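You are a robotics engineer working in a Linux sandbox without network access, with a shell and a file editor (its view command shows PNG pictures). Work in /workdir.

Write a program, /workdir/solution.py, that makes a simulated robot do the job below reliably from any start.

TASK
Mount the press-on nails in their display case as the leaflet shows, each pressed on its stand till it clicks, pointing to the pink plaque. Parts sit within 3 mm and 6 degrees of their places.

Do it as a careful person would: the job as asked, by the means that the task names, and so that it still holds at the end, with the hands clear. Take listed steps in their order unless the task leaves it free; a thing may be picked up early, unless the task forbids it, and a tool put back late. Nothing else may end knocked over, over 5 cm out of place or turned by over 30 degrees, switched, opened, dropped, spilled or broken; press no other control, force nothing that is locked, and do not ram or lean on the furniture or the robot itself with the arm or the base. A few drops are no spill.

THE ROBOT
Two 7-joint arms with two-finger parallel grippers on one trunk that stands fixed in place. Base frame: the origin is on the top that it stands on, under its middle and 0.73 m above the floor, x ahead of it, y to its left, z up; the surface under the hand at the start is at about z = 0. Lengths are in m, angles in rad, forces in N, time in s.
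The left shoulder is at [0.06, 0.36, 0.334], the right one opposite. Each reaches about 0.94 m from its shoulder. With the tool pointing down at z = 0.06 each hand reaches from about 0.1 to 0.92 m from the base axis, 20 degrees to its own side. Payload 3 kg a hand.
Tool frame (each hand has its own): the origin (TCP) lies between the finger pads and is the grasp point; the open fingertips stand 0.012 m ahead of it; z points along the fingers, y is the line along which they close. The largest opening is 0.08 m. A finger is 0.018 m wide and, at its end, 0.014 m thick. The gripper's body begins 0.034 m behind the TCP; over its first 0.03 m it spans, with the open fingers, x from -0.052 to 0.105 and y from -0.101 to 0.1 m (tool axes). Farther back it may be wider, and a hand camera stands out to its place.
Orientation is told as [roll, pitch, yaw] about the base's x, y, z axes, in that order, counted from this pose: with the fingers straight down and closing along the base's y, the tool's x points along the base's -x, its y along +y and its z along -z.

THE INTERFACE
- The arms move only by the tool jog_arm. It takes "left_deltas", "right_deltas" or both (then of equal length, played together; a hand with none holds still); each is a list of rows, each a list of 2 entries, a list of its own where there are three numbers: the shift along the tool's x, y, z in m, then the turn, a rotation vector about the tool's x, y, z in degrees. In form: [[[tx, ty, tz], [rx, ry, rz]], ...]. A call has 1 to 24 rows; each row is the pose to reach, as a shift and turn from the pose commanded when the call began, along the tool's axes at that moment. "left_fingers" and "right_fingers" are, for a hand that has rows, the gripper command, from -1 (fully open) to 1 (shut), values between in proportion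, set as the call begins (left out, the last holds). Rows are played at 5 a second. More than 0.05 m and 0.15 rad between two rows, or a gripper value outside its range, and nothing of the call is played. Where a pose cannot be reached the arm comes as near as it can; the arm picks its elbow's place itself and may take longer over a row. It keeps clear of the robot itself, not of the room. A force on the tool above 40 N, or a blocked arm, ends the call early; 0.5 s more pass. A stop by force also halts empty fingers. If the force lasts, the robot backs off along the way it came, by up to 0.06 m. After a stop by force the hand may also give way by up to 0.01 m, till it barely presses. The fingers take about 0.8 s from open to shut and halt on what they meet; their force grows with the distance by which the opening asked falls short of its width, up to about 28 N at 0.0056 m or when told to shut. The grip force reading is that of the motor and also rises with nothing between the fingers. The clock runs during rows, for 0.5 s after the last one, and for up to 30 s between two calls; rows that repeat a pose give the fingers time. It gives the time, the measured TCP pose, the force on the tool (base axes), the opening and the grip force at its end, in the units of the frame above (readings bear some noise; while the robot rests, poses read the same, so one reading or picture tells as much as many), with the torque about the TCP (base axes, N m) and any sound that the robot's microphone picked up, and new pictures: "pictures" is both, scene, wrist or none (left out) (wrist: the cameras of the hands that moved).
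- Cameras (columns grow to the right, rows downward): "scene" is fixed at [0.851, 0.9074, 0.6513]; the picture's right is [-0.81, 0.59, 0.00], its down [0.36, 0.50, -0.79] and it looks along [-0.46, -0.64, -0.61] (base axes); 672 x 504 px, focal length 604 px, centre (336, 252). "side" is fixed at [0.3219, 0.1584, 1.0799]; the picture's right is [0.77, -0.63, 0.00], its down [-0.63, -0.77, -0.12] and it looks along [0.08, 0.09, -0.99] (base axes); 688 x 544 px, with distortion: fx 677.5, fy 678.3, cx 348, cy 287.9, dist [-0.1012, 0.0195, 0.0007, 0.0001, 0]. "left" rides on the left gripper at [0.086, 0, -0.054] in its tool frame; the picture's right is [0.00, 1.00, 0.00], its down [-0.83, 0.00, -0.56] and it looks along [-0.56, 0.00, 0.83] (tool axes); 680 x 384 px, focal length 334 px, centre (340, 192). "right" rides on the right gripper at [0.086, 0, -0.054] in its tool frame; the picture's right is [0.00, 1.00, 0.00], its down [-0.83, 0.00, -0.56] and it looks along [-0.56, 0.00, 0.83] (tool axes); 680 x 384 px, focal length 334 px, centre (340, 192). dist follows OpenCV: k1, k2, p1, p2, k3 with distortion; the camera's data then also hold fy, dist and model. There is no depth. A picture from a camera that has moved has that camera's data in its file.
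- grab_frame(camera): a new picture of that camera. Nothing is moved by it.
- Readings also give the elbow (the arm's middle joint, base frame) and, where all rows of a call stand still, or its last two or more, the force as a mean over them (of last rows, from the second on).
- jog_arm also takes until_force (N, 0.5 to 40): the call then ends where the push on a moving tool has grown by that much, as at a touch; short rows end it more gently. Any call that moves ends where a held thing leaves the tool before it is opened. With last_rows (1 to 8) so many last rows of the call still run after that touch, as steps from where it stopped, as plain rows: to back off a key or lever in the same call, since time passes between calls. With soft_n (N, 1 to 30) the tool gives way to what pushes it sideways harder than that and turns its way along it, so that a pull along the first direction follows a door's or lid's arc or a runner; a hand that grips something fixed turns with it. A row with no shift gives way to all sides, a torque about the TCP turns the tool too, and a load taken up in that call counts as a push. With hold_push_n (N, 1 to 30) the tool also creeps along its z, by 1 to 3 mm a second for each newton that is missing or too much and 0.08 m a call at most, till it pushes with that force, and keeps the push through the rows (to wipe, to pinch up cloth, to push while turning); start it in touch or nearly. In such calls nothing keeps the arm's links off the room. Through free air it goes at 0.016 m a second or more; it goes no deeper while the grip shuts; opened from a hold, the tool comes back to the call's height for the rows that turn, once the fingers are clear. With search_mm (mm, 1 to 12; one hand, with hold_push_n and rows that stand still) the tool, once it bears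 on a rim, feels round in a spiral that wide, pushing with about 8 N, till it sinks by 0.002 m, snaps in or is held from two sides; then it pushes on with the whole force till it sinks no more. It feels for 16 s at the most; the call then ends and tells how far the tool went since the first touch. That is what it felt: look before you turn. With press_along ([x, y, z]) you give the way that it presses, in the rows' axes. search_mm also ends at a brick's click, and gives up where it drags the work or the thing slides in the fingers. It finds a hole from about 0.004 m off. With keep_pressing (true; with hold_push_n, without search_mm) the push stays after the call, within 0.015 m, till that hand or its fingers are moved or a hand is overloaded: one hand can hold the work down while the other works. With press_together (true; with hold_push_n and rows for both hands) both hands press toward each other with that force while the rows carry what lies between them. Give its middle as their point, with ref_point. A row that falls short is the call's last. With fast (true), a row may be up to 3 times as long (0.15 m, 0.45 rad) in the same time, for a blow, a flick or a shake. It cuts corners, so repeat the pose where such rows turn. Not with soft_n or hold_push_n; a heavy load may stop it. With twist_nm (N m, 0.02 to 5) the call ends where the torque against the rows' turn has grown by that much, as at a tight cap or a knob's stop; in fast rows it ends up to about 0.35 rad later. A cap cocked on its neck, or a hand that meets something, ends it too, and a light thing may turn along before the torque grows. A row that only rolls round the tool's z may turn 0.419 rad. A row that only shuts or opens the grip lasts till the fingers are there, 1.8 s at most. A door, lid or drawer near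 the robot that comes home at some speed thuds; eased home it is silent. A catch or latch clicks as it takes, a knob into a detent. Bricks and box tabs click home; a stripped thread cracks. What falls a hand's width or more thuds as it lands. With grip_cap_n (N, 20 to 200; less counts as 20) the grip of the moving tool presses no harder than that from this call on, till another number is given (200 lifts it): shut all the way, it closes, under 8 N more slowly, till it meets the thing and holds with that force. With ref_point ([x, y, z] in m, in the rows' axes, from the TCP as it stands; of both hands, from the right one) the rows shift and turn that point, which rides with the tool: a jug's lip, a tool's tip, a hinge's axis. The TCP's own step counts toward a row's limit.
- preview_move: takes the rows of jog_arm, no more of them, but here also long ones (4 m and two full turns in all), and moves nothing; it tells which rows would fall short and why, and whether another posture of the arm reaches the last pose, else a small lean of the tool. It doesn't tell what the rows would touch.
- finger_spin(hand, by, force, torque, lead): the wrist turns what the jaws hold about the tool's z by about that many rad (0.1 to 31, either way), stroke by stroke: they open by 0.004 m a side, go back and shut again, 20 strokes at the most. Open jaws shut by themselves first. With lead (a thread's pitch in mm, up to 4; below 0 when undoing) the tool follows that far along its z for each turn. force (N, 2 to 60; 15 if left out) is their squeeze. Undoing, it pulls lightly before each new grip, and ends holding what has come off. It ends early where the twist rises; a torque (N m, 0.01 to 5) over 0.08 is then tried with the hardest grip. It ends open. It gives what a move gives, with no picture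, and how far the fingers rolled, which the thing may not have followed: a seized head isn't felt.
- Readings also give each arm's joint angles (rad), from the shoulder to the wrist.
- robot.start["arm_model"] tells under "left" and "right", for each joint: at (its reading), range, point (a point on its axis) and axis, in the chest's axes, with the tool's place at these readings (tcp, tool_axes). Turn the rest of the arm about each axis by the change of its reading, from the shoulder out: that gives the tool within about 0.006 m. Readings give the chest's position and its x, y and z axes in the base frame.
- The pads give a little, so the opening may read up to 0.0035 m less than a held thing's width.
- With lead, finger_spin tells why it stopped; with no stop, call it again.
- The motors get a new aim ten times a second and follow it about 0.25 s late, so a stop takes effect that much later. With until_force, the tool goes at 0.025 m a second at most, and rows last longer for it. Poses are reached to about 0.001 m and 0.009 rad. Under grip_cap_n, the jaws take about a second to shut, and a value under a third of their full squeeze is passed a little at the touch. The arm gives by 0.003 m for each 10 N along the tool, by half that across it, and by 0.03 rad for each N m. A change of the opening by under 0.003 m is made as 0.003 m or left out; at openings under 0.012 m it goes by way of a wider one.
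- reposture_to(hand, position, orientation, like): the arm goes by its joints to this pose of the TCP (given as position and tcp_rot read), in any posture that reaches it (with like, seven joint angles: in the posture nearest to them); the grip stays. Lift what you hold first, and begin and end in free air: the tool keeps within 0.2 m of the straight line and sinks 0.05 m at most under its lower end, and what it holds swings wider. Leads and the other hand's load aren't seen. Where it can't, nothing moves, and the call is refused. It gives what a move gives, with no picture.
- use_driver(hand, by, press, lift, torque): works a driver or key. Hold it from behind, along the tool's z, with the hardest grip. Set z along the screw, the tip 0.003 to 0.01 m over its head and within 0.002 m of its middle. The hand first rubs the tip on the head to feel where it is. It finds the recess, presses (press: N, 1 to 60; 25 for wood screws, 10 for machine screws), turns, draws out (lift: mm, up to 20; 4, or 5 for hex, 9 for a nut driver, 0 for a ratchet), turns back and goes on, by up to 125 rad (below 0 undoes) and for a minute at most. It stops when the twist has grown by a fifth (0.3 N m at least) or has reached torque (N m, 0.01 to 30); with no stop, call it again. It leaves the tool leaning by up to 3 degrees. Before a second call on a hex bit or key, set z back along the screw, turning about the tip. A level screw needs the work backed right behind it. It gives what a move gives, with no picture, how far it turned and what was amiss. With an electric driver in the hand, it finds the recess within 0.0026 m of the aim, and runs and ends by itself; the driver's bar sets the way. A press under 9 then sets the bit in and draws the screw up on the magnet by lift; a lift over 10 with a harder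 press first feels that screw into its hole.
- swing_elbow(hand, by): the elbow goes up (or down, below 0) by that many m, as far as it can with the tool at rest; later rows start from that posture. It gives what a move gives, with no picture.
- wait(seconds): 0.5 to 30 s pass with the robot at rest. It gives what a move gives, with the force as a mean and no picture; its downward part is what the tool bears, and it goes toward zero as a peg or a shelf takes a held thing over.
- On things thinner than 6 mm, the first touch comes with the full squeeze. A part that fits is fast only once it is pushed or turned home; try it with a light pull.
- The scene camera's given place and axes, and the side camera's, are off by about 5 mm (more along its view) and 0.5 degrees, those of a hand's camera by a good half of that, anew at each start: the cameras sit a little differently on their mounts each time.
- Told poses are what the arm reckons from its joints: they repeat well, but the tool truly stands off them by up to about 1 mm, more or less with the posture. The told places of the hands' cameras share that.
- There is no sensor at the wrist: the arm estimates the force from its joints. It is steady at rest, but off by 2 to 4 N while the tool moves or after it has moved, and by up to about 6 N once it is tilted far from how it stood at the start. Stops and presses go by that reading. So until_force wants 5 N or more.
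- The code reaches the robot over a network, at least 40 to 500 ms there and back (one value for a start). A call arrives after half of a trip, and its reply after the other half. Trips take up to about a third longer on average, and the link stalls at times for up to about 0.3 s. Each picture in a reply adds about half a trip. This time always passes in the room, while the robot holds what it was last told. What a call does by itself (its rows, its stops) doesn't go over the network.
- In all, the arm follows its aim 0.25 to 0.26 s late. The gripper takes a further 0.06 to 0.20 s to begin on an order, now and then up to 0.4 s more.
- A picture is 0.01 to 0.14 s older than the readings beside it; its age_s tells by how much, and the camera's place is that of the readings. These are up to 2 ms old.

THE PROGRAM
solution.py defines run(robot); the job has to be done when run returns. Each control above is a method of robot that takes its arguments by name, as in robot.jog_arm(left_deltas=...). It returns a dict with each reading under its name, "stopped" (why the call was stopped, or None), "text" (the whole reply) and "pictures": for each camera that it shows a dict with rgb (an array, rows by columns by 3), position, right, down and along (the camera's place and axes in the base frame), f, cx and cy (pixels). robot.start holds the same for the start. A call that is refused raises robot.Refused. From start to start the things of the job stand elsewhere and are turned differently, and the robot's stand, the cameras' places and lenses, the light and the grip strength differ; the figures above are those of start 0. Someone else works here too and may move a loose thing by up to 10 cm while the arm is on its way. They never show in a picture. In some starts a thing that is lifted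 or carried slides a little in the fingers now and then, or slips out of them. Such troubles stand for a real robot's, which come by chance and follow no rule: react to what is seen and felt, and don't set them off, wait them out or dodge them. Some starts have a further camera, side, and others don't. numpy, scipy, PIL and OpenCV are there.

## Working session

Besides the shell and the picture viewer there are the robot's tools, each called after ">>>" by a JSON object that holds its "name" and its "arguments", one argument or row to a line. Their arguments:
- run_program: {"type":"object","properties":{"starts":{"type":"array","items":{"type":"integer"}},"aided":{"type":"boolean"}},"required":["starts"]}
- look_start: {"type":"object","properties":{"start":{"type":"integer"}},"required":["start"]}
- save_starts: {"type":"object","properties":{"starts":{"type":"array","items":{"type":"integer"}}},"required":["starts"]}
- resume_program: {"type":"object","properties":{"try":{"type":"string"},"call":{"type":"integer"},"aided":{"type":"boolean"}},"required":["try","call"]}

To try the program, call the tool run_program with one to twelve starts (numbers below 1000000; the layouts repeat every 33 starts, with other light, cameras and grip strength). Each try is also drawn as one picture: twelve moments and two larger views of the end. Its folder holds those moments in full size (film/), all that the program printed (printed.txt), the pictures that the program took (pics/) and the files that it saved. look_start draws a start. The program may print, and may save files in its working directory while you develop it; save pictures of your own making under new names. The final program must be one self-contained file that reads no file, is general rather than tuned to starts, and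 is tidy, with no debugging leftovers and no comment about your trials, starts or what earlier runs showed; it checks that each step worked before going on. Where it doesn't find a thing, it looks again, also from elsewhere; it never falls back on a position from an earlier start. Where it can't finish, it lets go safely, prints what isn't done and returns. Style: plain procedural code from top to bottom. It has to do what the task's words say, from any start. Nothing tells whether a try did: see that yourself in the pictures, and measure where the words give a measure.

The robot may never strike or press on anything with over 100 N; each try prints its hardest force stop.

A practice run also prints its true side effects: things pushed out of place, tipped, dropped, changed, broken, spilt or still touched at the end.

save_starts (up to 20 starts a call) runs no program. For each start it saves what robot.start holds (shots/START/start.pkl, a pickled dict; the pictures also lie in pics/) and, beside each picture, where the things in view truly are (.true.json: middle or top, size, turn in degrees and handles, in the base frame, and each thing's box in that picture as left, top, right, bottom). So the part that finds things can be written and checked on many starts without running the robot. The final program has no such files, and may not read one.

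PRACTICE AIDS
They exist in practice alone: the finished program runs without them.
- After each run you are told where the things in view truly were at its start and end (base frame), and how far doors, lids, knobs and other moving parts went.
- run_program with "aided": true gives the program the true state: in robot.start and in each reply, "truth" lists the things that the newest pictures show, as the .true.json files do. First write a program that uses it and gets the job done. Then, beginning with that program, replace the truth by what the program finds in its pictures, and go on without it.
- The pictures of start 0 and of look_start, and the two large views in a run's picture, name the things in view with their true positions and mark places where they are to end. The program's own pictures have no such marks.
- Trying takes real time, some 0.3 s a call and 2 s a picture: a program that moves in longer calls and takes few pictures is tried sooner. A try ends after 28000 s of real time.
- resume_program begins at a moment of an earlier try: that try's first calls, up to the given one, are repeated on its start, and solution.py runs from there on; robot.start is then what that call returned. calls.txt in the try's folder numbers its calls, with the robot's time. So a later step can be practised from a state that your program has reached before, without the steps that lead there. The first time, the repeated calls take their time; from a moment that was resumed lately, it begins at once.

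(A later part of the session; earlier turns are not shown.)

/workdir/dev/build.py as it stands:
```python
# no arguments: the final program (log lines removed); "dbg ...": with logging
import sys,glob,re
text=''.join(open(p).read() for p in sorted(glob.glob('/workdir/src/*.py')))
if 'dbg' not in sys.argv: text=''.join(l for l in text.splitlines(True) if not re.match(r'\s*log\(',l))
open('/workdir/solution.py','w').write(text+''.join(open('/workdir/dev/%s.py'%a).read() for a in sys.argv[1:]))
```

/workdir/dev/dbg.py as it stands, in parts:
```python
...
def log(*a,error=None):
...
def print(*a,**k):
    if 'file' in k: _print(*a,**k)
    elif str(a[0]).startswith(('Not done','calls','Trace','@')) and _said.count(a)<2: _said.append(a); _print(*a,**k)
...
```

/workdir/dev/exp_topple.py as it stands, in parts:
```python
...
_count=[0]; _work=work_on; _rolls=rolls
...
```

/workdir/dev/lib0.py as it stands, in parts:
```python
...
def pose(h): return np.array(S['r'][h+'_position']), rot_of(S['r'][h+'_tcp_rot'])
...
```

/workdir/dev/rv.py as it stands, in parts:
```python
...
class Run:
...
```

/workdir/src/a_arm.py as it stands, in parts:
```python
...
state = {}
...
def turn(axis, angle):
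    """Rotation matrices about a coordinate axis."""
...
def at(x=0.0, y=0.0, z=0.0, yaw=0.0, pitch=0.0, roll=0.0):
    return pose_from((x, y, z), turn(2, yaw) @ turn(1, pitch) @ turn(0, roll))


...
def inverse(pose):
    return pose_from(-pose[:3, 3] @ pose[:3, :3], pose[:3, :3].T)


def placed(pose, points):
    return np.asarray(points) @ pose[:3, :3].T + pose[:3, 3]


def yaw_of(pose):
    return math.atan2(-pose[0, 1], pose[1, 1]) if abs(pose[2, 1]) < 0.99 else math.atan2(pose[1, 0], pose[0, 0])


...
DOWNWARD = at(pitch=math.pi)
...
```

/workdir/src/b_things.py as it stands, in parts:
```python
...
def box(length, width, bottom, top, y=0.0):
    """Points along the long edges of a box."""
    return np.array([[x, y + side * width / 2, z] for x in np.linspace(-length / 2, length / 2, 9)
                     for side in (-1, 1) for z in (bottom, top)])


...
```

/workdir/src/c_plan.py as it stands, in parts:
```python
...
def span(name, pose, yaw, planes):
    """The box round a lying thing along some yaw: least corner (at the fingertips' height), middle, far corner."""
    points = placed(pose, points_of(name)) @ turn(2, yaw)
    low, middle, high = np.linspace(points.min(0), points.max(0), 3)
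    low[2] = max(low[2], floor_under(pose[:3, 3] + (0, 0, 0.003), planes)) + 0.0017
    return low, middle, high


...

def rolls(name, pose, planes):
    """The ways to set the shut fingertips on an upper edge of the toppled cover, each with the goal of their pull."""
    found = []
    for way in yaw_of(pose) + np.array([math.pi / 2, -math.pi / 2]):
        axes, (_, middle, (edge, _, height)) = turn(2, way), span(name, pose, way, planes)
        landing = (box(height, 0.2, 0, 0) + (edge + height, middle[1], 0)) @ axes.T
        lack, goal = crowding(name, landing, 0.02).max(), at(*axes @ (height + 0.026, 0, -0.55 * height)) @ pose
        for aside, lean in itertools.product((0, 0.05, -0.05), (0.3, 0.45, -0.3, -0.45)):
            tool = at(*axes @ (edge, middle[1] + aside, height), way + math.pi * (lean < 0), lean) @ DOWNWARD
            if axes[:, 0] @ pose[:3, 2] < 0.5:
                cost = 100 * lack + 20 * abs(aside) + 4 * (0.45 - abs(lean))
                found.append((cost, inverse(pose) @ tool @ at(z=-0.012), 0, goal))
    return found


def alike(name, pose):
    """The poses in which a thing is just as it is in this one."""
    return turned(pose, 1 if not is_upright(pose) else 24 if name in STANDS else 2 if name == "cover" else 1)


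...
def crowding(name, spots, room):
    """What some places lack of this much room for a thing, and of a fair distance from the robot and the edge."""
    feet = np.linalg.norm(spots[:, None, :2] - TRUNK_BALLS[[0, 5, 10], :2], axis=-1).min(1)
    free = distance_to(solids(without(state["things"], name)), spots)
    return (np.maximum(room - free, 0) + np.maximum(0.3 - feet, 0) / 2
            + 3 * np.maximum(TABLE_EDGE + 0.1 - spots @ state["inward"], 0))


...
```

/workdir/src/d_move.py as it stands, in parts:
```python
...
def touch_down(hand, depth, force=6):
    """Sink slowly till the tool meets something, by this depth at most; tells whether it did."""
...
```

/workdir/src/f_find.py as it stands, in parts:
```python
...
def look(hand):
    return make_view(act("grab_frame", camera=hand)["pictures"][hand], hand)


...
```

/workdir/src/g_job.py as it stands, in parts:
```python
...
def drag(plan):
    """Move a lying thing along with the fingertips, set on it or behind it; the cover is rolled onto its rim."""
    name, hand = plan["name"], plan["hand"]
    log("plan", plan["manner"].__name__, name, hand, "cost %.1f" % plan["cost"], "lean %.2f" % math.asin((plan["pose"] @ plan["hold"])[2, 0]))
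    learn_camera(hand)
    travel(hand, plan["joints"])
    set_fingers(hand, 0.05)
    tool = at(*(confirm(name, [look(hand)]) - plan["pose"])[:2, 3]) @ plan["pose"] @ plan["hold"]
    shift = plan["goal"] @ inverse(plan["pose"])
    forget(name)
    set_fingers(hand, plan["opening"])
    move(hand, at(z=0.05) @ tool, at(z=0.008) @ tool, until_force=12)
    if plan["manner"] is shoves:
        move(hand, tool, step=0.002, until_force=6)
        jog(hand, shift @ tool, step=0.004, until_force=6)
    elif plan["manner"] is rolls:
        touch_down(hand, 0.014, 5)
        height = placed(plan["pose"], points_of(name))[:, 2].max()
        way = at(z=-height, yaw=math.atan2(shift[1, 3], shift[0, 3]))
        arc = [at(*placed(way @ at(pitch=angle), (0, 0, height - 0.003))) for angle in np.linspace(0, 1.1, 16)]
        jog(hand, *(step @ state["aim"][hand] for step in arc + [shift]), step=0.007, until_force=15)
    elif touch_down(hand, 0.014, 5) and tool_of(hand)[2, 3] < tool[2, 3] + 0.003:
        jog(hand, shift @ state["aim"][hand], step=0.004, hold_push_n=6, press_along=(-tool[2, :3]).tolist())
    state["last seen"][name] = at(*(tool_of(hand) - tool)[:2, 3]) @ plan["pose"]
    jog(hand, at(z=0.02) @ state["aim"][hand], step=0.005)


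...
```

>>> {"name": "run_program", "arguments": {
  "starts": [337,345],
  "aided": true
}}

```text
start 337: the program ran to its end; ended at 356 s after 180 calls; force stops 0; side effects: none; picture: runs/060_start337/film.png
truly, at the start (base frame, m): nail display base middle [0.325, 0.171, 0.011], turned -135.0 degrees; nail stand middle [0.449, 0.081, 0.023], turned 114.0 degrees; nail stand middle [0.273, 0.378, 0.023], turned 35.0 degrees; nail stand middle [0.311, 0.024, 0.023], turned 9.0 degrees; nail stand middle [0.248, 0.221, 0.023], turned 1.0 degrees; nail stand middle [0.238, 0.325, 0.023], turned -152.0 degrees; clear cover middle [0.486, 0.208, 0.034], turned -137.0 degrees; red nail tip middle [0.223, -0.046, 0.03], turned -124.0 degrees; blue nail tip middle [0.114, -0.047, 0.03], turned -124.0 degrees; white nail tip middle [0.162, 0.017, 0.03], turned 56.0 degrees; purple nail tip middle [0.201, -0.085, 0.03], turned 56.0 degrees; green nail tip middle [0.136, -0.014, 0.031], turned -124.0 degrees; leaflet middle [0.627, -0.02, 0.133], turned -134.0 degrees; nail drying block middle [0.179, -0.043, 0.016], turned -124.0 degrees
truly, at the end (base frame, m): nail display base middle [0.325, 0.171, 0.011], turned -135.0 degrees; nail stand middle [0.449, 0.081, 0.023], turned 114.0 degrees; nail stand middle [0.273, 0.378, 0.023], turned 35.0 degrees; nail stand middle [0.311, 0.024, 0.023], turned 9.0 degrees; nail stand middle [0.248, 0.221, 0.023], turned 1.0 degrees; nail stand middle [0.238, 0.325, 0.023], turned -152.0 degrees; clear cover middle [0.544, 0.474, 0.027], turned 101.0 degrees; red nail tip middle [0.223, -0.046, 0.03], turned -124.0 degrees; blue nail tip middle [0.114, -0.047, 0.03], turned -124.0 degrees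; white nail tip middle [0.162, 0.017, 0.03], turned 56.0 degrees; purple nail tip middle [0.201, -0.085, 0.03], turned 56.0 degrees; green nail tip middle [0.136, -0.014, 0.031], turned -124.0 degrees
@1 24; @0 41; @-0 55; @-0 69; @-0 83; @0 97; @-0 111; @-0 125; @1 139; @0 156; @-1 170; calls 180 pics 43 real 313 cpu 39

start 345: the program ran to its end; ended at 350 s after 166 calls; force stops 0; side effects: none; picture: runs/060_start345/film.png
truly, at the start (base frame, m): nail display base middle [0.365, -0.272, 0.011], turned 24.0 degrees; nail stand middle [0.202, -0.326, 0.023], turned -154.0 degrees; nail stand middle [0.205, -0.083, 0.023], turned -158.0 degrees; nail stand middle [0.512, -0.201, 0.023], turned -75.0 degrees; nail stand middle [0.153, -0.167, 0.023], turned -20.0 degrees; nail stand middle [0.124, -0.237, 0.023], turned -74.0 degrees; clear cover middle [0.304, -0.118, 0.034], turned 56.0 degrees; red nail tip middle [0.575, -0.303, 0.03], turned -35.0 degrees; blue nail tip middle [0.574, -0.413, 0.03], turned -35.0 degrees; white nail tip middle [0.511, -0.364, 0.03], turned 145.0 degrees; purple nail tip middle [0.613, -0.326, 0.03], turned 145.0 degrees; green nail tip middle [0.542, -0.39, 0.031], turned -35.0 degrees; leaflet middle [0.579, 0.036, 0.133], turned -36.0 degrees; nail drying block middle [0.571, -0.347, 0.016], turned -35.0 degrees
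truly, at the end (base frame, m): nail display base middle [0.365, -0.273, 0.011], turned 24.0 degrees; nail stand middle [0.202, -0.326, 0.023], turned -154.0 degrees; nail stand middle [0.205, -0.083, 0.023], turned -158.0 degrees; nail stand middle [0.512, -0.201, 0.023], turned -75.0 degrees; nail stand middle [0.153, -0.167, 0.023], turned -20.0 degrees; nail stand middle [0.124, -0.237, 0.023], turned -74.0 degrees; clear cover middle [0.445, -0.112, 0.034], turned 55.0 degrees; red nail tip middle [0.575, -0.303, 0.03], turned -35.0 degrees; blue nail tip middle [0.574, -0.413, 0.03], turned -35.0 degrees; white nail tip middle [0.511, -0.364, 0.03], turned 145.0 degrees; purple nail tip middle [0.613, -0.326, 0.03], turned 145.0 degrees; green nail tip middle [0.542, -0.39, 0.031], turned -35.0 degrees; leaflet middle [0.582, 0.039, 0.133], turned -36.0 degrees; nail polish bottle middle [0.371, 0.414, 0.037], turned -41.0 degrees; nail polish bottle middle [0.265, 0.47, 0.037], turned -37.0 degrees; skin lotion bottle middle [0.208, 0.576, 0.07], turned -59.0 degrees
@1 26; @0 56; @-0 75; @-0 95; @-0 115; @-0 136; @-0 156; calls 166 pics 33 real 298 cpu 37
```

```bash
cd /workdir && for s in 337 345; do f=runs/060_start$s/log.txt; grep -E "plan rolls|plan STATE|until_force.: (5|15)\}|TROUBLE" $f | sed -E 's/ w ([0-9.]+) \[[^]]*\]/ /; s/\{.*\} ->//; s/\| err.*//' | cut -c1-150 | head -36; done; cd dev; python3 - <<'E'
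from rv import *
for s in (337,345):
    r=Run('060_start%d'%s); last=None
    for x in r.recs:
        c=[t['centre'] for t in x['truth'] if 'cover' in t['name']]
        if c and c!=last: print(c[0],end=' '); last=c
    print()
E
```

```text
# plan STATE 1.0 
# plan STATE 0.0007 
# plan rolls cover left cost 0.8 lean -0.30
47 jog_arm l  83.1 [0.5864, 0.2793, 0.066] [-0.004, -0.302, -0.285] F [-1.5, 0.5, 1.1]  ["stopped in row 9 (left hand): the force on the tool changed 
48 jog_arm l  88.5 [0.5095, 0.3015, 0.0364] [-0.004, -0.302, -0.285] F [0.9, 0.3, 0.6]  []
# plan STATE -0.0005 
# plan rolls cover left cost 0.8 lean 0.30
61 jog_arm l  115.6 [0.5935, 0.2754, 0.0656] [0.0, 0.298, 2.855] F [-0.6, 0.2, 2.0]  ["stopped in row 9 (left hand): the force on the tool changed by 
62 jog_arm l  121.0 [0.5161, 0.2979, 0.0352] [0.0, 0.298, 2.855] F [1.4, -0.3, 0.8]  []
# plan STATE -0.0001 
# plan rolls cover left cost 0.9 lean -0.45
75 jog_arm l  144.6 [0.5984, 0.2731, 0.0658] [0.005, -0.449, -0.29] F [0.2, 0.1, 1.0]  ["stopped in row 8 (left hand): the force on the tool changed b
76 jog_arm l  150.0 [0.5205, 0.2957, 0.0353] [-0.002, -0.449, -0.286] F [1.9, 0.9, 0.0]  []
# plan STATE -0.0 
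# plan rolls cover left cost 0.8 lean -0.45
89 jog_arm l  173.1 [0.5999, 0.2722, 0.0654] [-0.002, -0.447, -0.287] F [0.3, 1.6, 1.6]  ["stopped in row 8 (left hand): the force on the tool changed
90 jog_arm l  178.5 [0.5226, 0.2947, 0.0352] [-0.002, -0.447, -0.287] F [1.1, -0.6, -0.2]  []
# plan STATE 0.0004 
# plan rolls cover left cost 0.7 lean -0.45
103 jog_arm l  201.6 [0.6059, 0.2712, 0.0649] [0.0, -0.45, -0.3] F [-0.8, 1.3, 2.2]  ["stopped in row 9 (left hand): the force on the tool changed by 
104 jog_arm l  207.0 [0.5288, 0.2934, 0.0348] [0.0, -0.45, -0.3] F [2.4, 1.4, -0.2]  []
# plan STATE -0.0004 
# plan rolls cover left cost 0.7 lean -0.45
117 jog_arm l  230.1 [0.609, 0.2543, 0.0655] [-0.002, -0.45, -0.37] F [0.4, 1.3, 0.3]  ["stopped in row 9 (left hand): the force on the tool changed b
118 jog_arm l  235.5 [0.5341, 0.2827, 0.0353] [-0.002, -0.45, -0.37] F [1.5, 0.8, 0.0]  []
# plan STATE -0.0 
# plan rolls cover left cost 0.7 lean -0.45
131 jog_arm l  258.5 [0.6149, 0.2714, 0.0653] [-0.002, -0.45, -0.36] F [0.4, 0.9, 2.6]  ["stopped in row 8 (left hand): the force on the tool changed 
132 jog_arm l  263.9 [0.5396, 0.2996, 0.0356] [-0.002, -0.45, -0.36] F [1.6, 0.3, -1.3]  []
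# plan STATE 1.0 
# plan STATE 0.0015 
162 jog_arm l  319.8 [0.4992, 0.4676, 0.0644] [-0.002, 0.452, 0.166] F [-0.1, 0.5, 1.5]  ["stopped in row 9 (left hand): the force on the tool changed
163 jog_arm l  325.1 [0.5773, 0.4802, 0.0349] [-0.002, 0.452, 0.166] F [-0.7, 0.6, 1.4]  []
# plan STATE -1.0 
# plan rolls cover left cost 0.1 lean 0.45
176 jog_arm l  345.5 [0.5299, 0.4717, 0.0789] [0.0, 0.454, 0.18] F [1.9, 1.3, 3.0]  ["stopped in row 8 (left hand): the force on the tool changed by a
# plan STATE 1.0 
# plan STATE 0.0003 
# plan rolls cover left cost 3.0 lean 0.30
65 jog_arm l  121.9 [0.362, -0.101, 0.0627] [0.004, 0.297, 2.951] F [-3.0, -1.2, 1.9]  ["stopped in row 11 (left hand): the force on the tool changed 
66 jog_arm l  127.3 [0.2829, -0.0861, 0.0322] [0.004, 0.297, 2.951] F [1.1, -0.7, 0.4]  []
# plan STATE -0.0005 
# plan rolls cover left cost 1.9 lean 0.45
84 jog_arm l  165.7 [0.3709, -0.0953, 0.0626] [0.002, 0.452, 2.894] F [-1.1, -2.3, 2.5]  ["stopped in row 10 (left hand): the force on the tool change
85 jog_arm l  171.1 [0.2924, -0.076, 0.0333] [0.002, 0.452, 2.894] F [-0.7, -2.0, 2.7]  []
# plan STATE -0.0008 
# plan rolls cover left cost 1.6 lean -0.45
105 jog_arm l  212.1 [0.3758, -0.085, 0.0655] [-0.002, -0.45, -0.353] F [-2.1, -1.2, 1.0]  ["stopped in row 8 (left hand): the force on the tool chang
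106 jog_arm l  217.5 [0.3009, -0.0567, 0.0356] [-0.002, -0.45, -0.353] F [0.5, -4.3, 2.7]  []
# plan STATE -0.0001 
# plan rolls cover left cost 1.3 lean 0.45
125 jog_arm l  256.0 [0.3822, -0.0884, 0.0647] [-0.004, 0.45, 2.77] F [-2.0, 0.6, 2.7]  ["stopped in row 8 (left hand): the force on the tool changed 
126 jog_arm l  261.5 [0.3081, -0.0583, 0.0352] [-0.004, 0.45, 2.77] F [-0.2, -1.3, 2.0]  []
# plan STATE -0.0003 
# plan rolls cover left cost 1.2 lean 0.45
146 jog_arm l  303.2 [0.3869, -0.0935, 0.0622] [-0.002, 0.45, 2.717] F [-1.9, -2.5, 3.0]  ["stopped in row 11 (left hand): the force on the tool chang
147 jog_arm l  308.6 [0.3137, -0.0603, 0.0322] [-0.002, 0.452, 2.719] F [0.7, -1.1, 1.9]  []
# plan STATE -0.0005 
# plan rolls cover right cost 3.7 lean 0.45
162 jog_arm r  339.4 [0.4078, -0.0695, 0.063] [0.0, 0.449, 2.652] F [-0.6, 1.1, 0.1]  ["stopped in row 9 (right hand): the force on the tool changed b
163 jog_arm r  344.8 [0.3378, -0.031, 0.033] [0.0, 0.449, 2.652] F [-0.1, 1.3, -0.7]  []
[0.486, 0.208, 0.034] [0.622, 0.268, 0.027] [0.629, 0.265, 0.027] [0.635, 0.262, 0.027] [0.637, 0.262, 0.027] [0.643, 0.259, 0.027] [0.651, 0.257, 0.027] [0.61, 0.272, 0.034] [0.46, 0.46, 0.027] [0.497, 0.466, 0.034] 
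[0.304, -0.118, 0.034] [0.402, -0.107, 0.034] [0.412, -0.104, 0.034] [0.412, -0.098, 0.027] [0.419, -0.102, 0.027] [0.428, -0.105, 0.034] [0.435, -0.107, 0.034] 
```

```bash
cd /workdir && grep -E "guesses cover|fits cover|found cover|confirm cover" runs/060_start345/log.txt | cut -c1-170 | sed -n 8,30p; python3 - <<'E'
import sys; sys.path.insert(0,'/workdir/dev'); from ed import *
sub(G,'np.linspace(0, 1.1, 16)]','np.linspace(0, 1.35, 17)]')
sub(C,'-0.55 * height','-0.78 * height')
open('/workdir/dev/exp_slow.py','w').write('''
_jog=jog
def jog(hand,*poses,**k):
    if len(poses)<12: return _jog(hand,*poses,**k)
    for i in range(0,len(poses),2):
        r=_jog(hand,*poses[i:i+2],**k); look(hand)
        log('ROLL',i,[(t['centre'],t.get('tilt')) for t in state['robot'].truth if 'cover' in t['name']],r[hand+'_position'],r[hand+'_wrist_force'])
    if state['robot'].n>95: _count[0]=9
    return r
''')
E
python3 dev/build.py dbg exp_topple exp_slow
```

```text
# guesses cover ['0.38', '0.29', '0.29', '0.58', '0.45', '0.42', '0.32', '0.24', '0.23']
# fits cover ['0.57', '0.50', '0.43']
# found cover | err 0.1 1.1 -6.6 yaw -0 tilt 90 true tilt 90
# fits cover ['0.76']
# confirm cover agreement 0.76 moved [-2.5 -0.0 -2.8 mm -0.0 -1.2 -0.0 deg] | err -3.3 -1.5 -6.6 yaw -1 tilt 90 true tilt 90
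# guesses cover ['0.35', '0.28', '0.25', '0.55', '0.43', '0.42', '0.28', '0.23', '0.22']
# fits cover ['0.49', '0.47', '0.45']
# found cover | err 1.9 -0.7 -6.6 yaw 1 tilt 90 true tilt 90
# fits cover ['0.80']
# confirm cover agreement 0.80 moved [-1.2 0.1 -4.5 mm -0.0 -2.2 -0.0 deg] | err -3.1 -2.0 -6.5 yaw -1 tilt 90 true tilt 90
# guesses cover ['0.37', '0.28', '0.26', '0.58', '0.48', '0.42', '0.31', '0.24', '0.22']
# fits cover ['0.59', '0.54', '0.43']
# found cover | err -0.3 -0.3 -0.2 yaw 1 tilt 90 true tilt 90
# fits cover ['0.70']
# confirm cover agreement 0.70 moved [0.5 0.1 0.8 mm -0.1 -0.5 0.0 deg] | err 0.5 -0.4 -0.1 yaw 0 tilt 90 true tilt 90
# guesses cover ['0.34', '0.30', '0.24', '0.51', '0.42', '0.39', '0.30', '0.26', '0.21']
# fits cover ['0.81', '0.73', '0.62']
# found cover | err 0.5 0.2 0.1 yaw -0 tilt 90 true tilt 90
# fits cover ['0.88']
# confirm cover agreement 0.88 moved [-0.3 -0.1 -0.1 mm 0.0 0.1 0.0 deg] | err 0.3 0.0 0.0 yaw -0 tilt 90 true tilt 90
# guesses cover ['0.32', '0.27', '0.23', '0.49', '0.44', '0.36', '0.27', '0.22', '0.22']
# fits cover ['0.57', '0.56', '0.34']
# found cover | err 0.9 -1.8 -6.8 yaw -0 tilt 90 true tilt 90
```

>>> {"name": "run_program", "arguments": {
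  "starts": [337],
  "aided": true
}}

```text
start 337: the program ran to its end; ended at 163 s after 111 calls; force stops 0; side effects: none; picture: runs/061_start337/film.png
truly, at the start (base frame, m): nail display base middle [0.325, 0.171, 0.011], turned -135.0 degrees; nail stand middle [0.449, 0.081, 0.023], turned 114.0 degrees; nail stand middle [0.273, 0.378, 0.023], turned 35.0 degrees; nail stand middle [0.311, 0.024, 0.023], turned 9.0 degrees; nail stand middle [0.248, 0.221, 0.023], turned 1.0 degrees; nail stand middle [0.238, 0.325, 0.023], turned -152.0 degrees; clear cover middle [0.486, 0.208, 0.034], turned -137.0 degrees; red nail tip middle [0.223, -0.046, 0.03], turned -124.0 degrees; blue nail tip middle [0.114, -0.047, 0.03], turned -124.0 degrees; white nail tip middle [0.162, 0.017, 0.03], turned 56.0 degrees; purple nail tip middle [0.201, -0.085, 0.03], turned 56.0 degrees; green nail tip middle [0.136, -0.014, 0.031], turned -124.0 degrees; leaflet middle [0.627, -0.02, 0.133], turned -134.0 degrees; nail drying block middle [0.179, -0.043, 0.016], turned -124.0 degrees
truly, at the end (base frame, m): nail display base middle [0.325, 0.171, 0.011], turned -135.0 degrees; nail stand middle [0.449, 0.081, 0.023], turned 114.0 degrees; nail stand middle [0.273, 0.378, 0.023], turned 35.0 degrees; nail stand middle [0.311, 0.024, 0.023], turned 9.0 degrees; nail stand middle [0.248, 0.221, 0.023], turned 1.0 degrees; nail stand middle [0.238, 0.325, 0.023], turned -152.0 degrees; clear cover middle [0.537, 0.377, 0.027], turned -77.0 degrees; red nail tip middle [0.223, -0.046, 0.03], turned -124.0 degrees; blue nail tip middle [0.114, -0.047, 0.03], turned -124.0 degrees; white nail tip middle [0.162, 0.017, 0.03], turned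 56.0 degrees; purple nail tip middle [0.201, -0.085, 0.03], turned 56.0 degrees; green nail tip middle [0.136, -0.014, 0.031], turned -124.0 degrees; leaflet middle [0.627, -0.02, 0.133], turned -134.0 degrees
@1 24; @0 41; @-0 82; calls 111 pics 39 real 157 cpu 23
```

```bash
cd /workdir && grep -E "ROLL|plan rolls|STATE" runs/061_start337/log.txt | cut -c1-130 | head -40
```

```text
# plan STATE 1.0 | err -0.5 -0.7 -0.1 yaw -180 tilt 0 true tilt 0
# plan STATE 0.0002 | err 0.4 0.1 0.1 yaw -180 tilt 90 true tilt 90
# plan rolls cover right cost 0.8 lean 0.45
# ROLL 0 [([0.538, 0.377, 0.027], 90)] [0.4957, 0.367, 0.0632] [1.2, 3.1, 2.5]
# ROLL 2 [([0.537, 0.376, 0.027], 90)] [0.487, 0.3642, 0.06] [-0.3, 1.7, 0.3]
# ROLL 4 [([0.537, 0.376, 0.027], 90)] [0.4794, 0.3627, 0.0575] [-0.1, 2.9, 0.3]
# ROLL 6 [([0.537, 0.376, 0.027], 90)] [0.4725, 0.3611, 0.0539] [1.0, 2.8, 0.4]
# ROLL 8 [([0.537, 0.376, 0.027], 90)] [0.4655, 0.36, 0.0483] [0.8, 2.8, -1.8]
# ROLL 10 [([0.537, 0.376, 0.027], 90)] [0.4599, 0.3578, 0.0422] [0.4, 2.5, -1.5]
# ROLL 12 [([0.537, 0.376, 0.027], 90)] [0.4562, 0.3573, 0.0346] [0.9, 2.1, -1.2]
# ROLL 14 [([0.537, 0.376, 0.027], 90)] [0.4523, 0.3561, 0.0271] [1.2, 0.8, 0.2]
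# ROLL 16 [([0.537, 0.376, 0.027], 90)] [0.4221, 0.3485, 0.0226] [1.2, 0.8, -1.3]
# plan STATE -0.0011 | err 0.5 0.9 -0.2 yaw -180 tilt 90 true tilt 90
# plan rolls cover right cost 0.8 lean 0.45
# ROLL 0 [([0.537, 0.377, 0.027], 90)] [0.4948, 0.3676, 0.0633] [0.9, 3.0, 0.9]
# ROLL 2 [([0.537, 0.377, 0.027], 90)] [0.4861, 0.3649, 0.0608] [-0.3, 2.7, 0.1]
# ROLL 4 [([0.537, 0.377, 0.027], 90)] [0.4787, 0.3634, 0.0577] [-0.9, 2.9, -1.6]
# ROLL 6 [([0.537, 0.377, 0.027], 90)] [0.4711, 0.3613, 0.0536] [1.2, 2.3, -0.4]
# ROLL 8 [([0.537, 0.377, 0.027], 90)] [0.4647, 0.3602, 0.0482] [1.7, 3.3, -0.1]
# ROLL 10 [([0.537, 0.377, 0.027], 90)] [0.4592, 0.359, 0.0418] [-0.5, 1.2, 0.8]
# ROLL 12 [([0.537, 0.377, 0.027], 90)] [0.4548, 0.3585, 0.0344] [2.8, 1.2, 0.0]
# ROLL 14 [([0.537, 0.377, 0.027], 90)] [0.4514, 0.3571, 0.0269] [2.0, 2.5, -2.4]
# ROLL 16 [([0.537, 0.377, 0.027], 90)] [0.4208, 0.35, 0.0233] [1.0, 0.1, -1.6]
```

```bash
cd /workdir && python3 - <<'E'
import sys; sys.path.insert(0,'/workdir/dev'); from ed import *
sub(C,'''        for aside, lean in itertools.product((0, 0.05, -0.05), (0.3, 0.45, -0.3, -0.45)):
            tool = at(*axes @ (edge, middle[1]''','''        for aside, (lean, inset) in itertools.product((0, 0.05, -0.05), VARIANTS):
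            tool = at(*axes @ (edge - inset, middle[1]''')
open('/workdir/dev/exp_slow.py','w').write('''
_jog=jog; _V=[(0,0),(.15,0),(.45,.012),(-.45,.012),(.7,.012),(0,.003)]; _i=[0]; VARIANTS=[_V[0]]
def jog(hand,*poses,**k):
    if len(poses)<12: return _jog(hand,*poses,**k)
    out=[]
    for i in range(0,len(poses),3):
        r=_jog(hand,*poses[i:i+3],**k); look(hand)
        out+=['%s(%.0f)'%(t.get('tilt'),r[hand+'_wrist_force'][2]) for t in state['robot'].truth if 'cover' in t['name']]
    log('ROLL',VARIANTS,*out); _i[0]+=1; VARIANTS[:]=[_V[_i[0]%6]]; _count[0]=9 if _i[0]>5 else 0
    return r
''')
sub('/workdir/dev/exp_topple.py','n>150','n>450')
E
python3 dev/build.py dbg exp_topple exp_slow
```

```text
(no output)
```

>>> {"name": "run_program", "arguments": {
  "starts": [337,340],
  "aided": true
}}

```text
start 337: the program ran to its end; ended at 440 s after 291 calls; force stops 1, the hardest at 40 N; side effects: none; picture: runs/062_start337/film.png
truly, at the start (base frame, m): nail display base middle [0.325, 0.171, 0.011], turned -135.0 degrees; nail stand middle [0.449, 0.081, 0.023], turned 114.0 degrees; nail stand middle [0.273, 0.378, 0.023], turned 35.0 degrees; nail stand middle [0.311, 0.024, 0.023], turned 9.0 degrees; nail stand middle [0.248, 0.221, 0.023], turned 1.0 degrees; nail stand middle [0.238, 0.325, 0.023], turned -152.0 degrees; clear cover middle [0.486, 0.208, 0.034], turned -137.0 degrees; red nail tip middle [0.223, -0.046, 0.03], turned -124.0 degrees; blue nail tip middle [0.114, -0.047, 0.03], turned -124.0 degrees; white nail tip middle [0.162, 0.017, 0.03], turned 56.0 degrees; purple nail tip middle [0.201, -0.085, 0.03], turned 56.0 degrees; green nail tip middle [0.136, -0.014, 0.031], turned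 -124.0 degrees; leaflet middle [0.627, -0.02, 0.133], turned -134.0 degrees; nail drying block middle [0.179, -0.043, 0.016], turned -124.0 degrees
truly, at the end (base frame, m): nail display base middle [0.325, 0.171, 0.011], turned -135.0 degrees; nail stand middle [0.449, 0.081, 0.023], turned 114.0 degrees; nail stand middle [0.273, 0.378, 0.023], turned 35.0 degrees; nail stand middle [0.311, 0.024, 0.023], turned 9.0 degrees; nail stand middle [0.248, 0.221, 0.023], turned 1.0 degrees; nail stand middle [0.238, 0.325, 0.023], turned -152.0 degrees; clear cover middle [0.658, 0.52, 0.027], turned -75.0 degrees; red nail tip middle [0.223, -0.046, 0.03], turned -124.0 degrees; blue nail tip middle [0.114, -0.047, 0.03], turned -124.0 degrees; white nail tip middle [0.162, 0.017, 0.03], turned 56.0 degrees; purple nail tip middle [0.201, -0.085, 0.03], turned 56.0 degrees; green nail tip middle [0.136, -0.014, 0.031], turned -124.0 degrees; nail polish bottle middle [0.965, 0.23, 0.037], turned -127.0 degrees
@1 24; @0 41; @-0 66; @-0 91; @1 126; @0 167; @0 171; @0 175; @0 179; @0 183; @0 187; @-0 191; @0 195; @-0 199; @0 203; @0 207; @-0 211; @-0 215; @0 219; @-0 223; @0 227; @0 231; @0 235; @-0 239; @0 243; @0 247; @-0 251; @0 255; @0 259; @0 263; @0 267; @0 271; @-0 275; @0 279; @-0 283; @-0 287; @0 291; Not done: cover
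calls 291 pics 122 real 474 cpu 112

start 340: the program ran to its end; ended at 378 s after 239 calls; force stops 0; side effects: none; picture: runs/062_start340/film.png
truly, at the start (base frame, m): nail display base middle [0.335, 0.227, 0.011], turned -142.0 degrees; nail stand middle [0.38, 0.43, 0.023], turned -101.0 degrees; nail stand middle [0.422, 0.347, 0.023], turned 30.0 degrees; nail stand middle [0.538, 0.453, 0.023], turned 38.0 degrees; nail stand middle [0.589, 0.326, 0.023], turned -153.0 degrees; nail stand middle [0.484, 0.084, 0.023], turned -94.0 degrees; clear cover middle [0.63, 0.277, 0.034], turned -132.0 degrees; red nail tip middle [0.301, -0.035, 0.03], turned -120.0 degrees; blue nail tip middle [0.192, -0.043, 0.03], turned -120.0 degrees; white nail tip middle [0.236, 0.024, 0.03], turned 60.0 degrees; purple nail tip middle [0.282, -0.075, 0.03], turned 60.0 degrees; green nail tip middle [0.212, -0.009, 0.031], turned -120.0 degrees; leaflet middle [0.591, -0.036, 0.133], turned -144.0 degrees; nail drying block middle [0.257, -0.035, 0.016], turned -120.0 degrees
truly, at the end (base frame, m): nail display base middle [0.335, 0.227, 0.011], turned -142.0 degrees; nail stand middle [0.38, 0.43, 0.023], turned -101.0 degrees; nail stand middle [0.422, 0.347, 0.023], turned 30.0 degrees; nail stand middle [0.538, 0.453, 0.023], turned 38.0 degrees; nail stand middle [0.589, 0.326, 0.023], turned -153.0 degrees; nail stand middle [0.484, 0.084, 0.023], turned -94.0 degrees; clear cover middle [0.515, 0.649, 0.027], turned -99.0 degrees; red nail tip middle [0.301, -0.035, 0.03], turned -120.0 degrees; blue nail tip middle [0.192, -0.043, 0.03], turned -120.0 degrees; white nail tip middle [0.236, 0.024, 0.03], turned 60.0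 degrees; purple nail tip middle [0.282, -0.075, 0.03], turned 60.0 degrees; green nail tip middle [0.212, -0.009, 0.031], turned -120.0 degrees; nail polish bottle middle [0.265, -0.47, 0.037], turned -149.0 degrees; nail polish bottle middle [0.209, -0.576, 0.037], turned -128.0 degrees; nail drying block middle [0.257, -0.035, 0.016], turned -120.0 degrees
@1 24; @0 42; @-0 67; @-0 92; @1 117; @0 134; @1 159; @0 176; @1 201; @0 218; calls 239 pics 78 real 355 cpu 38
```

```bash
cd /workdir && grep -hE "ROLL|TROUBLE" runs/062_start3*/log.txt | cut -c1-130 | uniq -c | head -40
```

```text
      1 # ROLL [(0, 0)] 85(9) 71(19) 88(2) 90(1) 90(3) 90(0)
      1 # ROLL [(0.15, 0)] 81(9) 68(14) 39(3) 90(3) 90(2) 90(1)
      1 # ROLL [(0.45, 0.012)] 87(4) 73(10) 62(14) 0(-1) 0(1) 0(-1)
     32 # TROUBLE cover there is no room to right the cover
      1 # ROLL [(0, 0)] 84(9) 70(18) 77(1) 90(1) 90(0) 90(2)
      1 # ROLL [(0.15, 0)] 82(9) 68(13) 88(-0) 90(1) 90(-0) 90(0)
      1 # ROLL [(0.45, 0.012)] 81(10) 67(13) 56(22) 0(-2) 0(0) 0(1)
      1 # ROLL [(-0.45, 0.012)] 81(11) 66(13) 56(25) 0(2) 0(-1) 0(-0)
      1 # ROLL [(0.7, 0.012)] 83(11) 67(13) 45(6) 24(0) 0(-1) 0(0)
      1 # ROLL [(0, 0.003)] 90(9) 81(18) 90(9) 90(3) 90(6) 90(6)
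```

```bash
cd /workdir && grep -h "rose above\|above 40\|force limit" runs/062_start337/log.txt | cut -c1-200 | head -3; python3 - <<'E'
import sys; sys.path.insert(0,'/workdir/dev'); from ed import *
cut(C,'def rolls(','def alike(','''def rolls(name, pose, planes):
    """The ways to set the shut fingertips on the toppled cover, by its rim, each with the goal of their pull."""
    found, (inset, leans) = [], (0.001, (0, 0.1, -0.1)) if pose[2, 2] < -0.5 else (0.012, (0.6, 0.45, -0.45, 0.75))
    for way in yaw_of(pose) + np.array([math.pi / 2, -math.pi / 2]):
        axes, (_, middle, (edge, _, height)) = turn(2, way), span(name, pose, way, planes)
        landing = (box(height, 0.2, 0, 0) + (edge + height, middle[1], 0)) @ axes.T
        lack, goal = crowding(name, landing, 0.02).max(), at(*axes @ (height + 0.026, 0, 0.016 - height)) @ pose
        for aside, lean in itertools.product((0, 0.04, -0.04), leans) if axes[:, 0] @ pose[:3, 2] < 0.5 else ():
            tool = at(*axes @ (edge - inset, middle[1] + aside, height), way + math.pi * (lean < 0), lean) @ DOWNWARD
            cost = 100 * lack + 40 * abs(aside) + abs(lean - leans[0])
            found.append((cost, inverse(pose) @ tool @ at(z=-0.012), 0, goal))
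    return found


''')
cut(G,'''        arc = [at(*placed(way''','''    elif touch_down(hand, 0.014, 5) and''','''        arc = [at(*placed(way @ at(pitch=angle), (0, 0, height - 0.003 + 0.002 * angle)))
               for angle in np.linspace(0, 1.3, 17)]
        jog(hand, *(step @ state["aim"][hand] for step in arc + [shift]), step=0.007, until_force=28)
''')
sub('/workdir/dev/exp_topple.py','n>450','n>220')
E
python3 dev/build.py dbg exp_topple
```

```text
(no output)
```

>>> {"name": "run_program", "arguments": {
  "starts": [330,332,340,360],
  "aided": true
}}

```text
start 330: the program ran to its end; ended at 168 s after 90 calls; force stops 0; side effects: none; picture: runs/063_start330/film.png
truly, at the start (base frame, m): nail display base middle [0.269, 0.308, 0.011], turned -54.0 degrees; nail stand middle [0.462, 0.322, 0.023], turned -122.0 degrees; nail stand middle [0.359, 0.427, 0.023], turned 34.0 degrees; nail stand middle [0.542, 0.377, 0.023], turned -155.0 degrees; nail stand middle [0.61, 0.488, 0.023], turned 155.0 degrees; nail stand middle [0.391, 0.106, 0.023], turned -98.0 degrees; clear cover middle [0.47, 0.231, 0.034], turned -138.0 degrees; red nail tip middle [0.136, 0.153, 0.03], turned -137.0 degrees; blue nail tip middle [0.029, 0.176, 0.03], turned -137.0 degrees; white nail tip middle [0.09, 0.229, 0.03], turned 43.0 degrees; purple nail tip middle [0.107, 0.12, 0.03], turned 43.0 degrees; green nail tip middle [0.059, 0.204, 0.031], turned -137.0 degrees; leaflet middle [0.703, 0.091, 0.133], turned -146.0 degrees
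truly, at the end (base frame, m): nail display base middle [0.269, 0.308, 0.011], turned -54.0 degrees; nail stand middle [0.462, 0.322, 0.023], turned -122.0 degrees; nail stand middle [0.359, 0.427, 0.023], turned 34.0 degrees; nail stand middle [0.542, 0.377, 0.023], turned -155.0 degrees; nail stand middle [0.61, 0.488, 0.023], turned 155.0 degrees; nail stand middle [0.424, 0.094, 0.023], turned -107.0 degrees; clear cover middle [0.313, 0.042, 0.034], turned -96.0 degrees; red nail tip middle [0.136, 0.153, 0.03], turned -137.0 degrees; blue nail tip middle [0.029, 0.176, 0.03], turned -137.0 degrees; white nail tip middle [0.09, 0.229, 0.03], turned 43.0 degrees; purple nail tip middle [0.107, 0.12, 0.03], turned 43.0 degrees; green nail tip middle [0.059, 0.204, 0.031], turned -137.0 degrees; nail drying block middle [0.094, 0.166, 0.016], turned -137.0 degrees; nail polish bottle middle [0.265, -0.4, 0.037], turned -149.0 degrees; nail polish bottle middle [0.209, -0.506, 0.037], turned -128.0 degrees
@1 25; @1 47; @-0 65; @-0 69; @1 90; calls 90 pics 26 real 177 cpu 28

start 332: the program ran to its end; ended at 457 s after 223 calls; force stops 0; side effects: none; picture: runs/063_start332/film.png
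truly, at the start (base frame, m): nail display base middle [0.22, -0.239, 0.011], turned 171.0 degrees; nail stand middle [0.025, -0.202, 0.023], turned -105.0 degrees; nail stand middle [0.246, -0.047, 0.023], turned -117.0 degrees; nail stand middle [0.323, -0.148, 0.023], turned 166.0 degrees; nail stand middle [0.097, -0.132, 0.023], turned -11.0 degrees; nail stand middle [0.218, 0.028, 0.023], turned -59.0 degrees; clear cover middle [0.387, -0.061, 0.034], turned -64.0 degrees; red nail tip middle [0.393, -0.338, 0.03], turned -45.0 degrees; blue nail tip middle [0.373, -0.446, 0.03], turned -45.0 degrees; white nail tip middle [0.319, -0.387, 0.03], turned 135.0 degrees; purple nail tip middle [0.426, -0.367, 0.03], turned 135.0 degrees; green nail tip middle [0.345, -0.418, 0.031], turned -45.0 degrees; nail drying block middle [0.381, -0.381, 0.016], turned -45.0 degrees; leaflet middle [0.566, 0.097, 0.133], turned -50.0 degrees
truly, at the end (base frame, m): nail display base middle [0.22, -0.239, 0.011], turned 171.0 degrees; nail stand middle [0.025, -0.202, 0.023], turned -105.0 degrees; nail stand middle [0.246, -0.047, 0.023], turned -117.0 degrees; nail stand middle [0.323, -0.148, 0.023], turned 166.0 degrees; nail stand middle [0.097, -0.132, 0.023], turned -11.0 degrees; nail stand middle [0.218, 0.028, 0.023], turned -59.0 degrees; clear cover middle [0.622, -0.63, 0.027], turned 56.0 degrees; red nail tip middle [0.393, -0.338, 0.03], turned -45.0 degrees; blue nail tip middle [0.373, -0.446, 0.03], turned -45.0 degrees; white nail tip middle [0.319, -0.387, 0.03], turned 135.0 degrees; purple nail tip middle [0.426, -0.367, 0.03], turned 135.0 degrees; green nail tip middle [0.345, -0.418, 0.031], turned -45.0 degrees; nail polish bottle middle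 [0.3, 0.484, 0.037], turned -41.0 degrees; nail drying block middle [0.381, -0.381, 0.016], turned -45.0 degrees; leaflet middle [0.566, 0.097, 0.133], turned -50.0 degrees
@1 24; @-0 41; @1 66; @0 83; @-1 97; @0 111; @0 115; @-0 119; @-0 123; @0 127; @0 131; @0 135; @-0 139; @-0 143; @-0 147; @0 151; @-0 155; @-0 159; @-0 163; @-0 167; @0 171; @-0 175; @-0 179; @-0 183; @-0 187; @-0 191; @-0 195; @-0 199; @-0 203; @-0 207; @-0 211; @0 215; @-0 219; @-0 223; calls 223 pics 86 real 460 cpu 85

start 340: the program ran to its end; ended at 270 s after 145 calls; force stops 0; side effects: none; picture: runs/063_start340/film.png
truly, at the start (base frame, m): nail display base middle [0.335, 0.227, 0.011], turned -142.0 degrees; nail stand middle [0.38, 0.43, 0.023], turned -101.0 degrees; nail stand middle [0.422, 0.347, 0.023], turned 30.0 degrees; nail stand middle [0.538, 0.453, 0.023], turned 38.0 degrees; nail stand middle [0.589, 0.326, 0.023], turned -153.0 degrees; nail stand middle [0.484, 0.084, 0.023], turned -94.0 degrees; clear cover middle [0.63, 0.277, 0.034], turned -132.0 degrees; red nail tip middle [0.301, -0.035, 0.03], turned -120.0 degrees; blue nail tip middle [0.192, -0.043, 0.03], turned -120.0 degrees; white nail tip middle [0.236, 0.024, 0.03], turned 60.0 degrees; purple nail tip middle [0.282, -0.075, 0.03], turned 60.0 degrees; green nail tip middle [0.212, -0.009, 0.031], turned -120.0 degrees; leaflet middle [0.591, -0.036, 0.133], turned -144.0 degrees; nail drying block middle [0.257, -0.035, 0.016], turned -120.0 degrees
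truly, at the end (base frame, m): nail display base middle [0.335, 0.227, 0.011], turned -142.0 degrees; nail stand middle [0.38, 0.43, 0.023], turned -101.0 degrees; nail stand middle [0.422, 0.347, 0.023], turned 30.0 degrees; nail stand middle [0.538, 0.453, 0.023], turned 38.0 degrees; nail stand middle [0.589, 0.329, 0.023], turned -152.0 degrees; nail stand middle [0.484, 0.084, 0.023], turned -94.0 degrees; clear cover middle [0.566, 0.211, 0.034], turned -112.0 degrees; red nail tip middle [0.301, -0.035, 0.03], turned -120.0 degrees; blue nail tip middle [0.192, -0.043, 0.03], turned -120.0 degrees; white nail tip middle [0.236, 0.024, 0.03], turned 60.0 degrees; purple nail tip middle [0.282, -0.075, 0.03], turned 60.0 degrees; green nail tip middle [0.212, -0.009, 0.031], turned -120.0 degrees; leaflet middle [0.592, -0.036, 0.133], turned -145.0 degrees; nail drying block middle [0.257, -0.035, 0.016], turned -120.0 degrees
@1 24; @0 42; @0 56; @0 70; @0 84; @1 98; @0 116; @0 120; @1 145; calls 145 pics 38 real 273 cpu 35

start 360: the program ran to its end; ended at 274 s after 174 calls; force stops 0; side effects: none; picture: runs/063_start360/film.png
truly, at the start (base frame, m): nail display base middle [0.312, 0.002, 0.011], turned -77.0 degrees; nail stand middle [0.299, -0.174, 0.023], turned 78.0 degrees; nail stand middle [0.226, -0.154, 0.023], turned 4.0 degrees; nail stand middle [0.123, -0.154, 0.023], turned -104.0 degrees; nail stand middle [0.104, 0.0, 0.023], turned -84.0 degrees; nail stand middle [0.167, -0.225, 0.023], turned 169.0 degrees; clear cover middle [0.496, -0.188, 0.034], turned 137.0 degrees; red nail tip middle [0.51, -0.344, 0.03], turned -50.0 degrees; blue nail tip middle [0.481, -0.449, 0.03], turned -50.0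 degrees; white nail tip middle [0.432, -0.386, 0.03], turned 130.0 degrees; purple nail tip middle [0.541, -0.375, 0.03], turned 130.0 degrees; green nail tip middle [0.455, -0.418, 0.031], turned -50.0 degrees; leaflet middle [0.688, -0.016, 0.133], turned -50.0 degrees; nail drying block middle [0.495, -0.385, 0.016], turned -50.0 degrees
truly, at the end (base frame, m): nail display base middle [0.312, 0.002, 0.011], turned -77.0 degrees; nail stand middle [0.299, -0.174, 0.023], turned 78.0 degrees; nail stand middle [0.226, -0.154, 0.023], turned 4.0 degrees; nail stand middle [0.123, -0.154, 0.023], turned -104.0 degrees; nail stand middle [0.104, 0.0, 0.023], turned -84.0 degrees; nail stand middle [0.167, -0.225, 0.023], turned 169.0 degrees; clear cover middle [0.443, -0.053, 0.027], turned -93.0 degrees; red nail tip middle [0.51, -0.344, 0.03], turned -50.0 degrees; blue nail tip middle [0.481, -0.449, 0.03], turned -50.0 degrees; white nail tip middle [0.432, -0.386, 0.03], turned 130.0 degrees; purple nail tip middle [0.541, -0.375, 0.03], turned 130.0 degrees; green nail tip middle [0.455, -0.418, 0.031], turned -50.0 degrees; nail polish bottle middle [0.371, 0.414, 0.037], turned -41.0 degrees; leaflet middle [0.689, -0.016, 0.133], turned -50.0 degrees; nail polish bottle middle [0.265, 0.47, 0.037], turned -37.0 degrees; skin lotion bottle middle [0.208, 0.576, 0.07], turned -59.0 degrees
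@1 25; @-0 42; @-0 46; @-0 50; @0 54; @-0 58; @-0 62; @0 66; @0 70; @0 74; @-0 78; @-0 82; @-0 86; @-0 90; @0 94; @-0 98; @0 102; @0 106; @0 110; @0 114; @-0 118; @0 122; @0 126; @-0 130; @0 134; @-0 138; @-0 142; @-0 146; @-0 150; @-0 154; @0 158; @0 162; @-0 166; @0 170; @-0 174; Not done: cover
calls 174 pics 80 real 328 cpu 87
```

```bash
cd /workdir && for s in 330 332 340; do f=runs/063_start$s/log.txt; grep -E "plan rolls|plan STATE|until_force.: (5|28)\}" $f | sed -E 's/ w ([0-9.]+) \[[^]]*\]/ /; s/\{.*\} ->//; s/STATE.*true//' | cut -c1-130 | uniq | head -22; done; cd dev; python3 - <<'E'
from rv import *
for s in (340,):
    r=Run('063_start%d'%s); last=None
    for x in r.recs:
        c=[t['centre'] for t in x['truth'] if 'cover' in t['name']]
        if c and c!=last: print(c[0],end=' '); last=c
    print()
E
```

```text
# plan  tilt 0
# plan  tilt 90
# plan rolls cover right cost 5.3 lean 0.45
79 jog_arm r  143.8 [0.3161, 0.0432, 0.069] [0.0, 0.448, 3.011] F [-0.4, -1.2, 1.7]  ["stopped in row 5 (right hand): the force on
80 jog_arm r  149.2 [0.2366, 0.0538, 0.0309] [0.0, 0.448, 3.009] F [1.2, -0.4, -1.2]  []
# plan  tilt 0
# plan  tilt 0
# plan  tilt 90
# plan rolls cover left cost 0.7 lean 0.60
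57 jog_arm l  135.0 [0.5109, -0.191, 0.069] [-0.002, 0.602, -2.689] F [2.5, 2.6, 3.8]  ["stopped in row 5 (left hand): the force o
58 jog_arm l  140.7 [0.438, -0.2259, 0.031] [-0.002, 0.602, -2.691] F [4.3, 0.9, 4.2]  []
# plan  tilt 0
# plan  tilt 90
89 jog_arm r  213.2 [0.5888, -0.6099, 0.0691] [0.004, 0.602, -0.616] F [3.0, 1.9, 0.6]  ["stopped in row 6 (right hand): the force
90 jog_arm r  218.9 [0.6533, -0.6562, 0.0309] [0.004, 0.602, -0.616] F [2.7, 2.3, -2.9]  []
# plan  tilt 90
# plan rolls cover right cost 0.0 lean -0.00
103 jog_arm r  246.7 [0.6104, -0.6233, 0.0801] [-0.002, 0.002, -0.599] F [1.7, 0.9, -0.9]  ["stopped in row 9 (right hand): the fo
104 jog_arm r  252.7 [0.6878, -0.6752, 0.0284] [-0.003, 0.002, -0.599] F [-0.1, -0.5, -1.6]  []
# plan  tilt 90
# plan  tilt 0
# plan  tilt 90
# plan rolls cover left cost 9.8 lean 0.45
48 jog_arm l  89.7 [0.4481, 0.6074, 0.0702] [0.0, 0.452, -2.302] F [1.2, 0.0, -0.6]  ["stopped in row 5 (left hand): the force on 
49 jog_arm l  92.7 [0.4247, 0.582, 0.0625] [0.002, 0.468, -2.3] F [1.4, 0.8, 1.1]  ["stopped in row 12 (left hand): the force on t
# plan  tilt 90
# plan rolls cover left cost 9.5 lean 0.45
62 jog_arm l  115.7 [0.4558, 0.6158, 0.0698] [0.004, 0.451, -2.283] F [-0.5, 0.7, -0.4]  ["stopped in row 5 (left hand): the force
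63 jog_arm l  118.7 [0.4326, 0.589, 0.0625] [0.01, 0.464, -2.276] F [-0.9, 1.3, -0.5]  ["stopped in row 12 (left hand): the force 
# plan  tilt 90
# plan rolls cover left cost 9.0 lean 0.45
76 jog_arm l  141.6 [0.4657, 0.6258, 0.0701] [0.004, 0.45, -2.293] F [0.3, 0.7, 0.2]  ["stopped in row 5 (left hand): the force on
77 jog_arm l  144.6 [0.4426, 0.5998, 0.0628] [0.01, 0.466, -2.29] F [1.7, 2.1, -0.1]  ["stopped in row 12 (left hand): the force o
# plan  tilt 90
# plan rolls cover left cost 9.5 lean 0.45
90 jog_arm l  169.1 [0.463, 0.6251, 0.0699] [-0.001, 0.447, -2.306] F [1.6, 2.6, 0.8]  ["stopped in row 4 (left hand): the force o
91 jog_arm l  172.1 [0.4387, 0.5982, 0.0624] [0.003, 0.462, -2.3] F [1.4, 2.0, 0.2]  ["stopped in row 12 (left hand): the force on
# plan  tilt 0
# plan  tilt 90
# plan rolls cover right cost 1.7 lean 0.45
136 jog_arm r  251.1 [0.5697, 0.2097, 0.0689] [0.002, 0.452, 2.757] F [-2.1, 0.8, 3.2]  ["stopped in row 7 (right hand): the force
137 jog_arm r  256.5 [0.4949, 0.2397, 0.0304] [0.002, 0.452, 2.757] F [0.6, 1.1, 2.0]  []
[0.63, 0.277, 0.034] [0.467, 0.629, 0.027] [0.473, 0.637, 0.027] [0.483, 0.647, 0.027] [0.481, 0.646, 0.027] [0.448, 0.611, 0.034] [0.596, 0.2, 0.027] [0.566, 0.211, 0.034] 
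```

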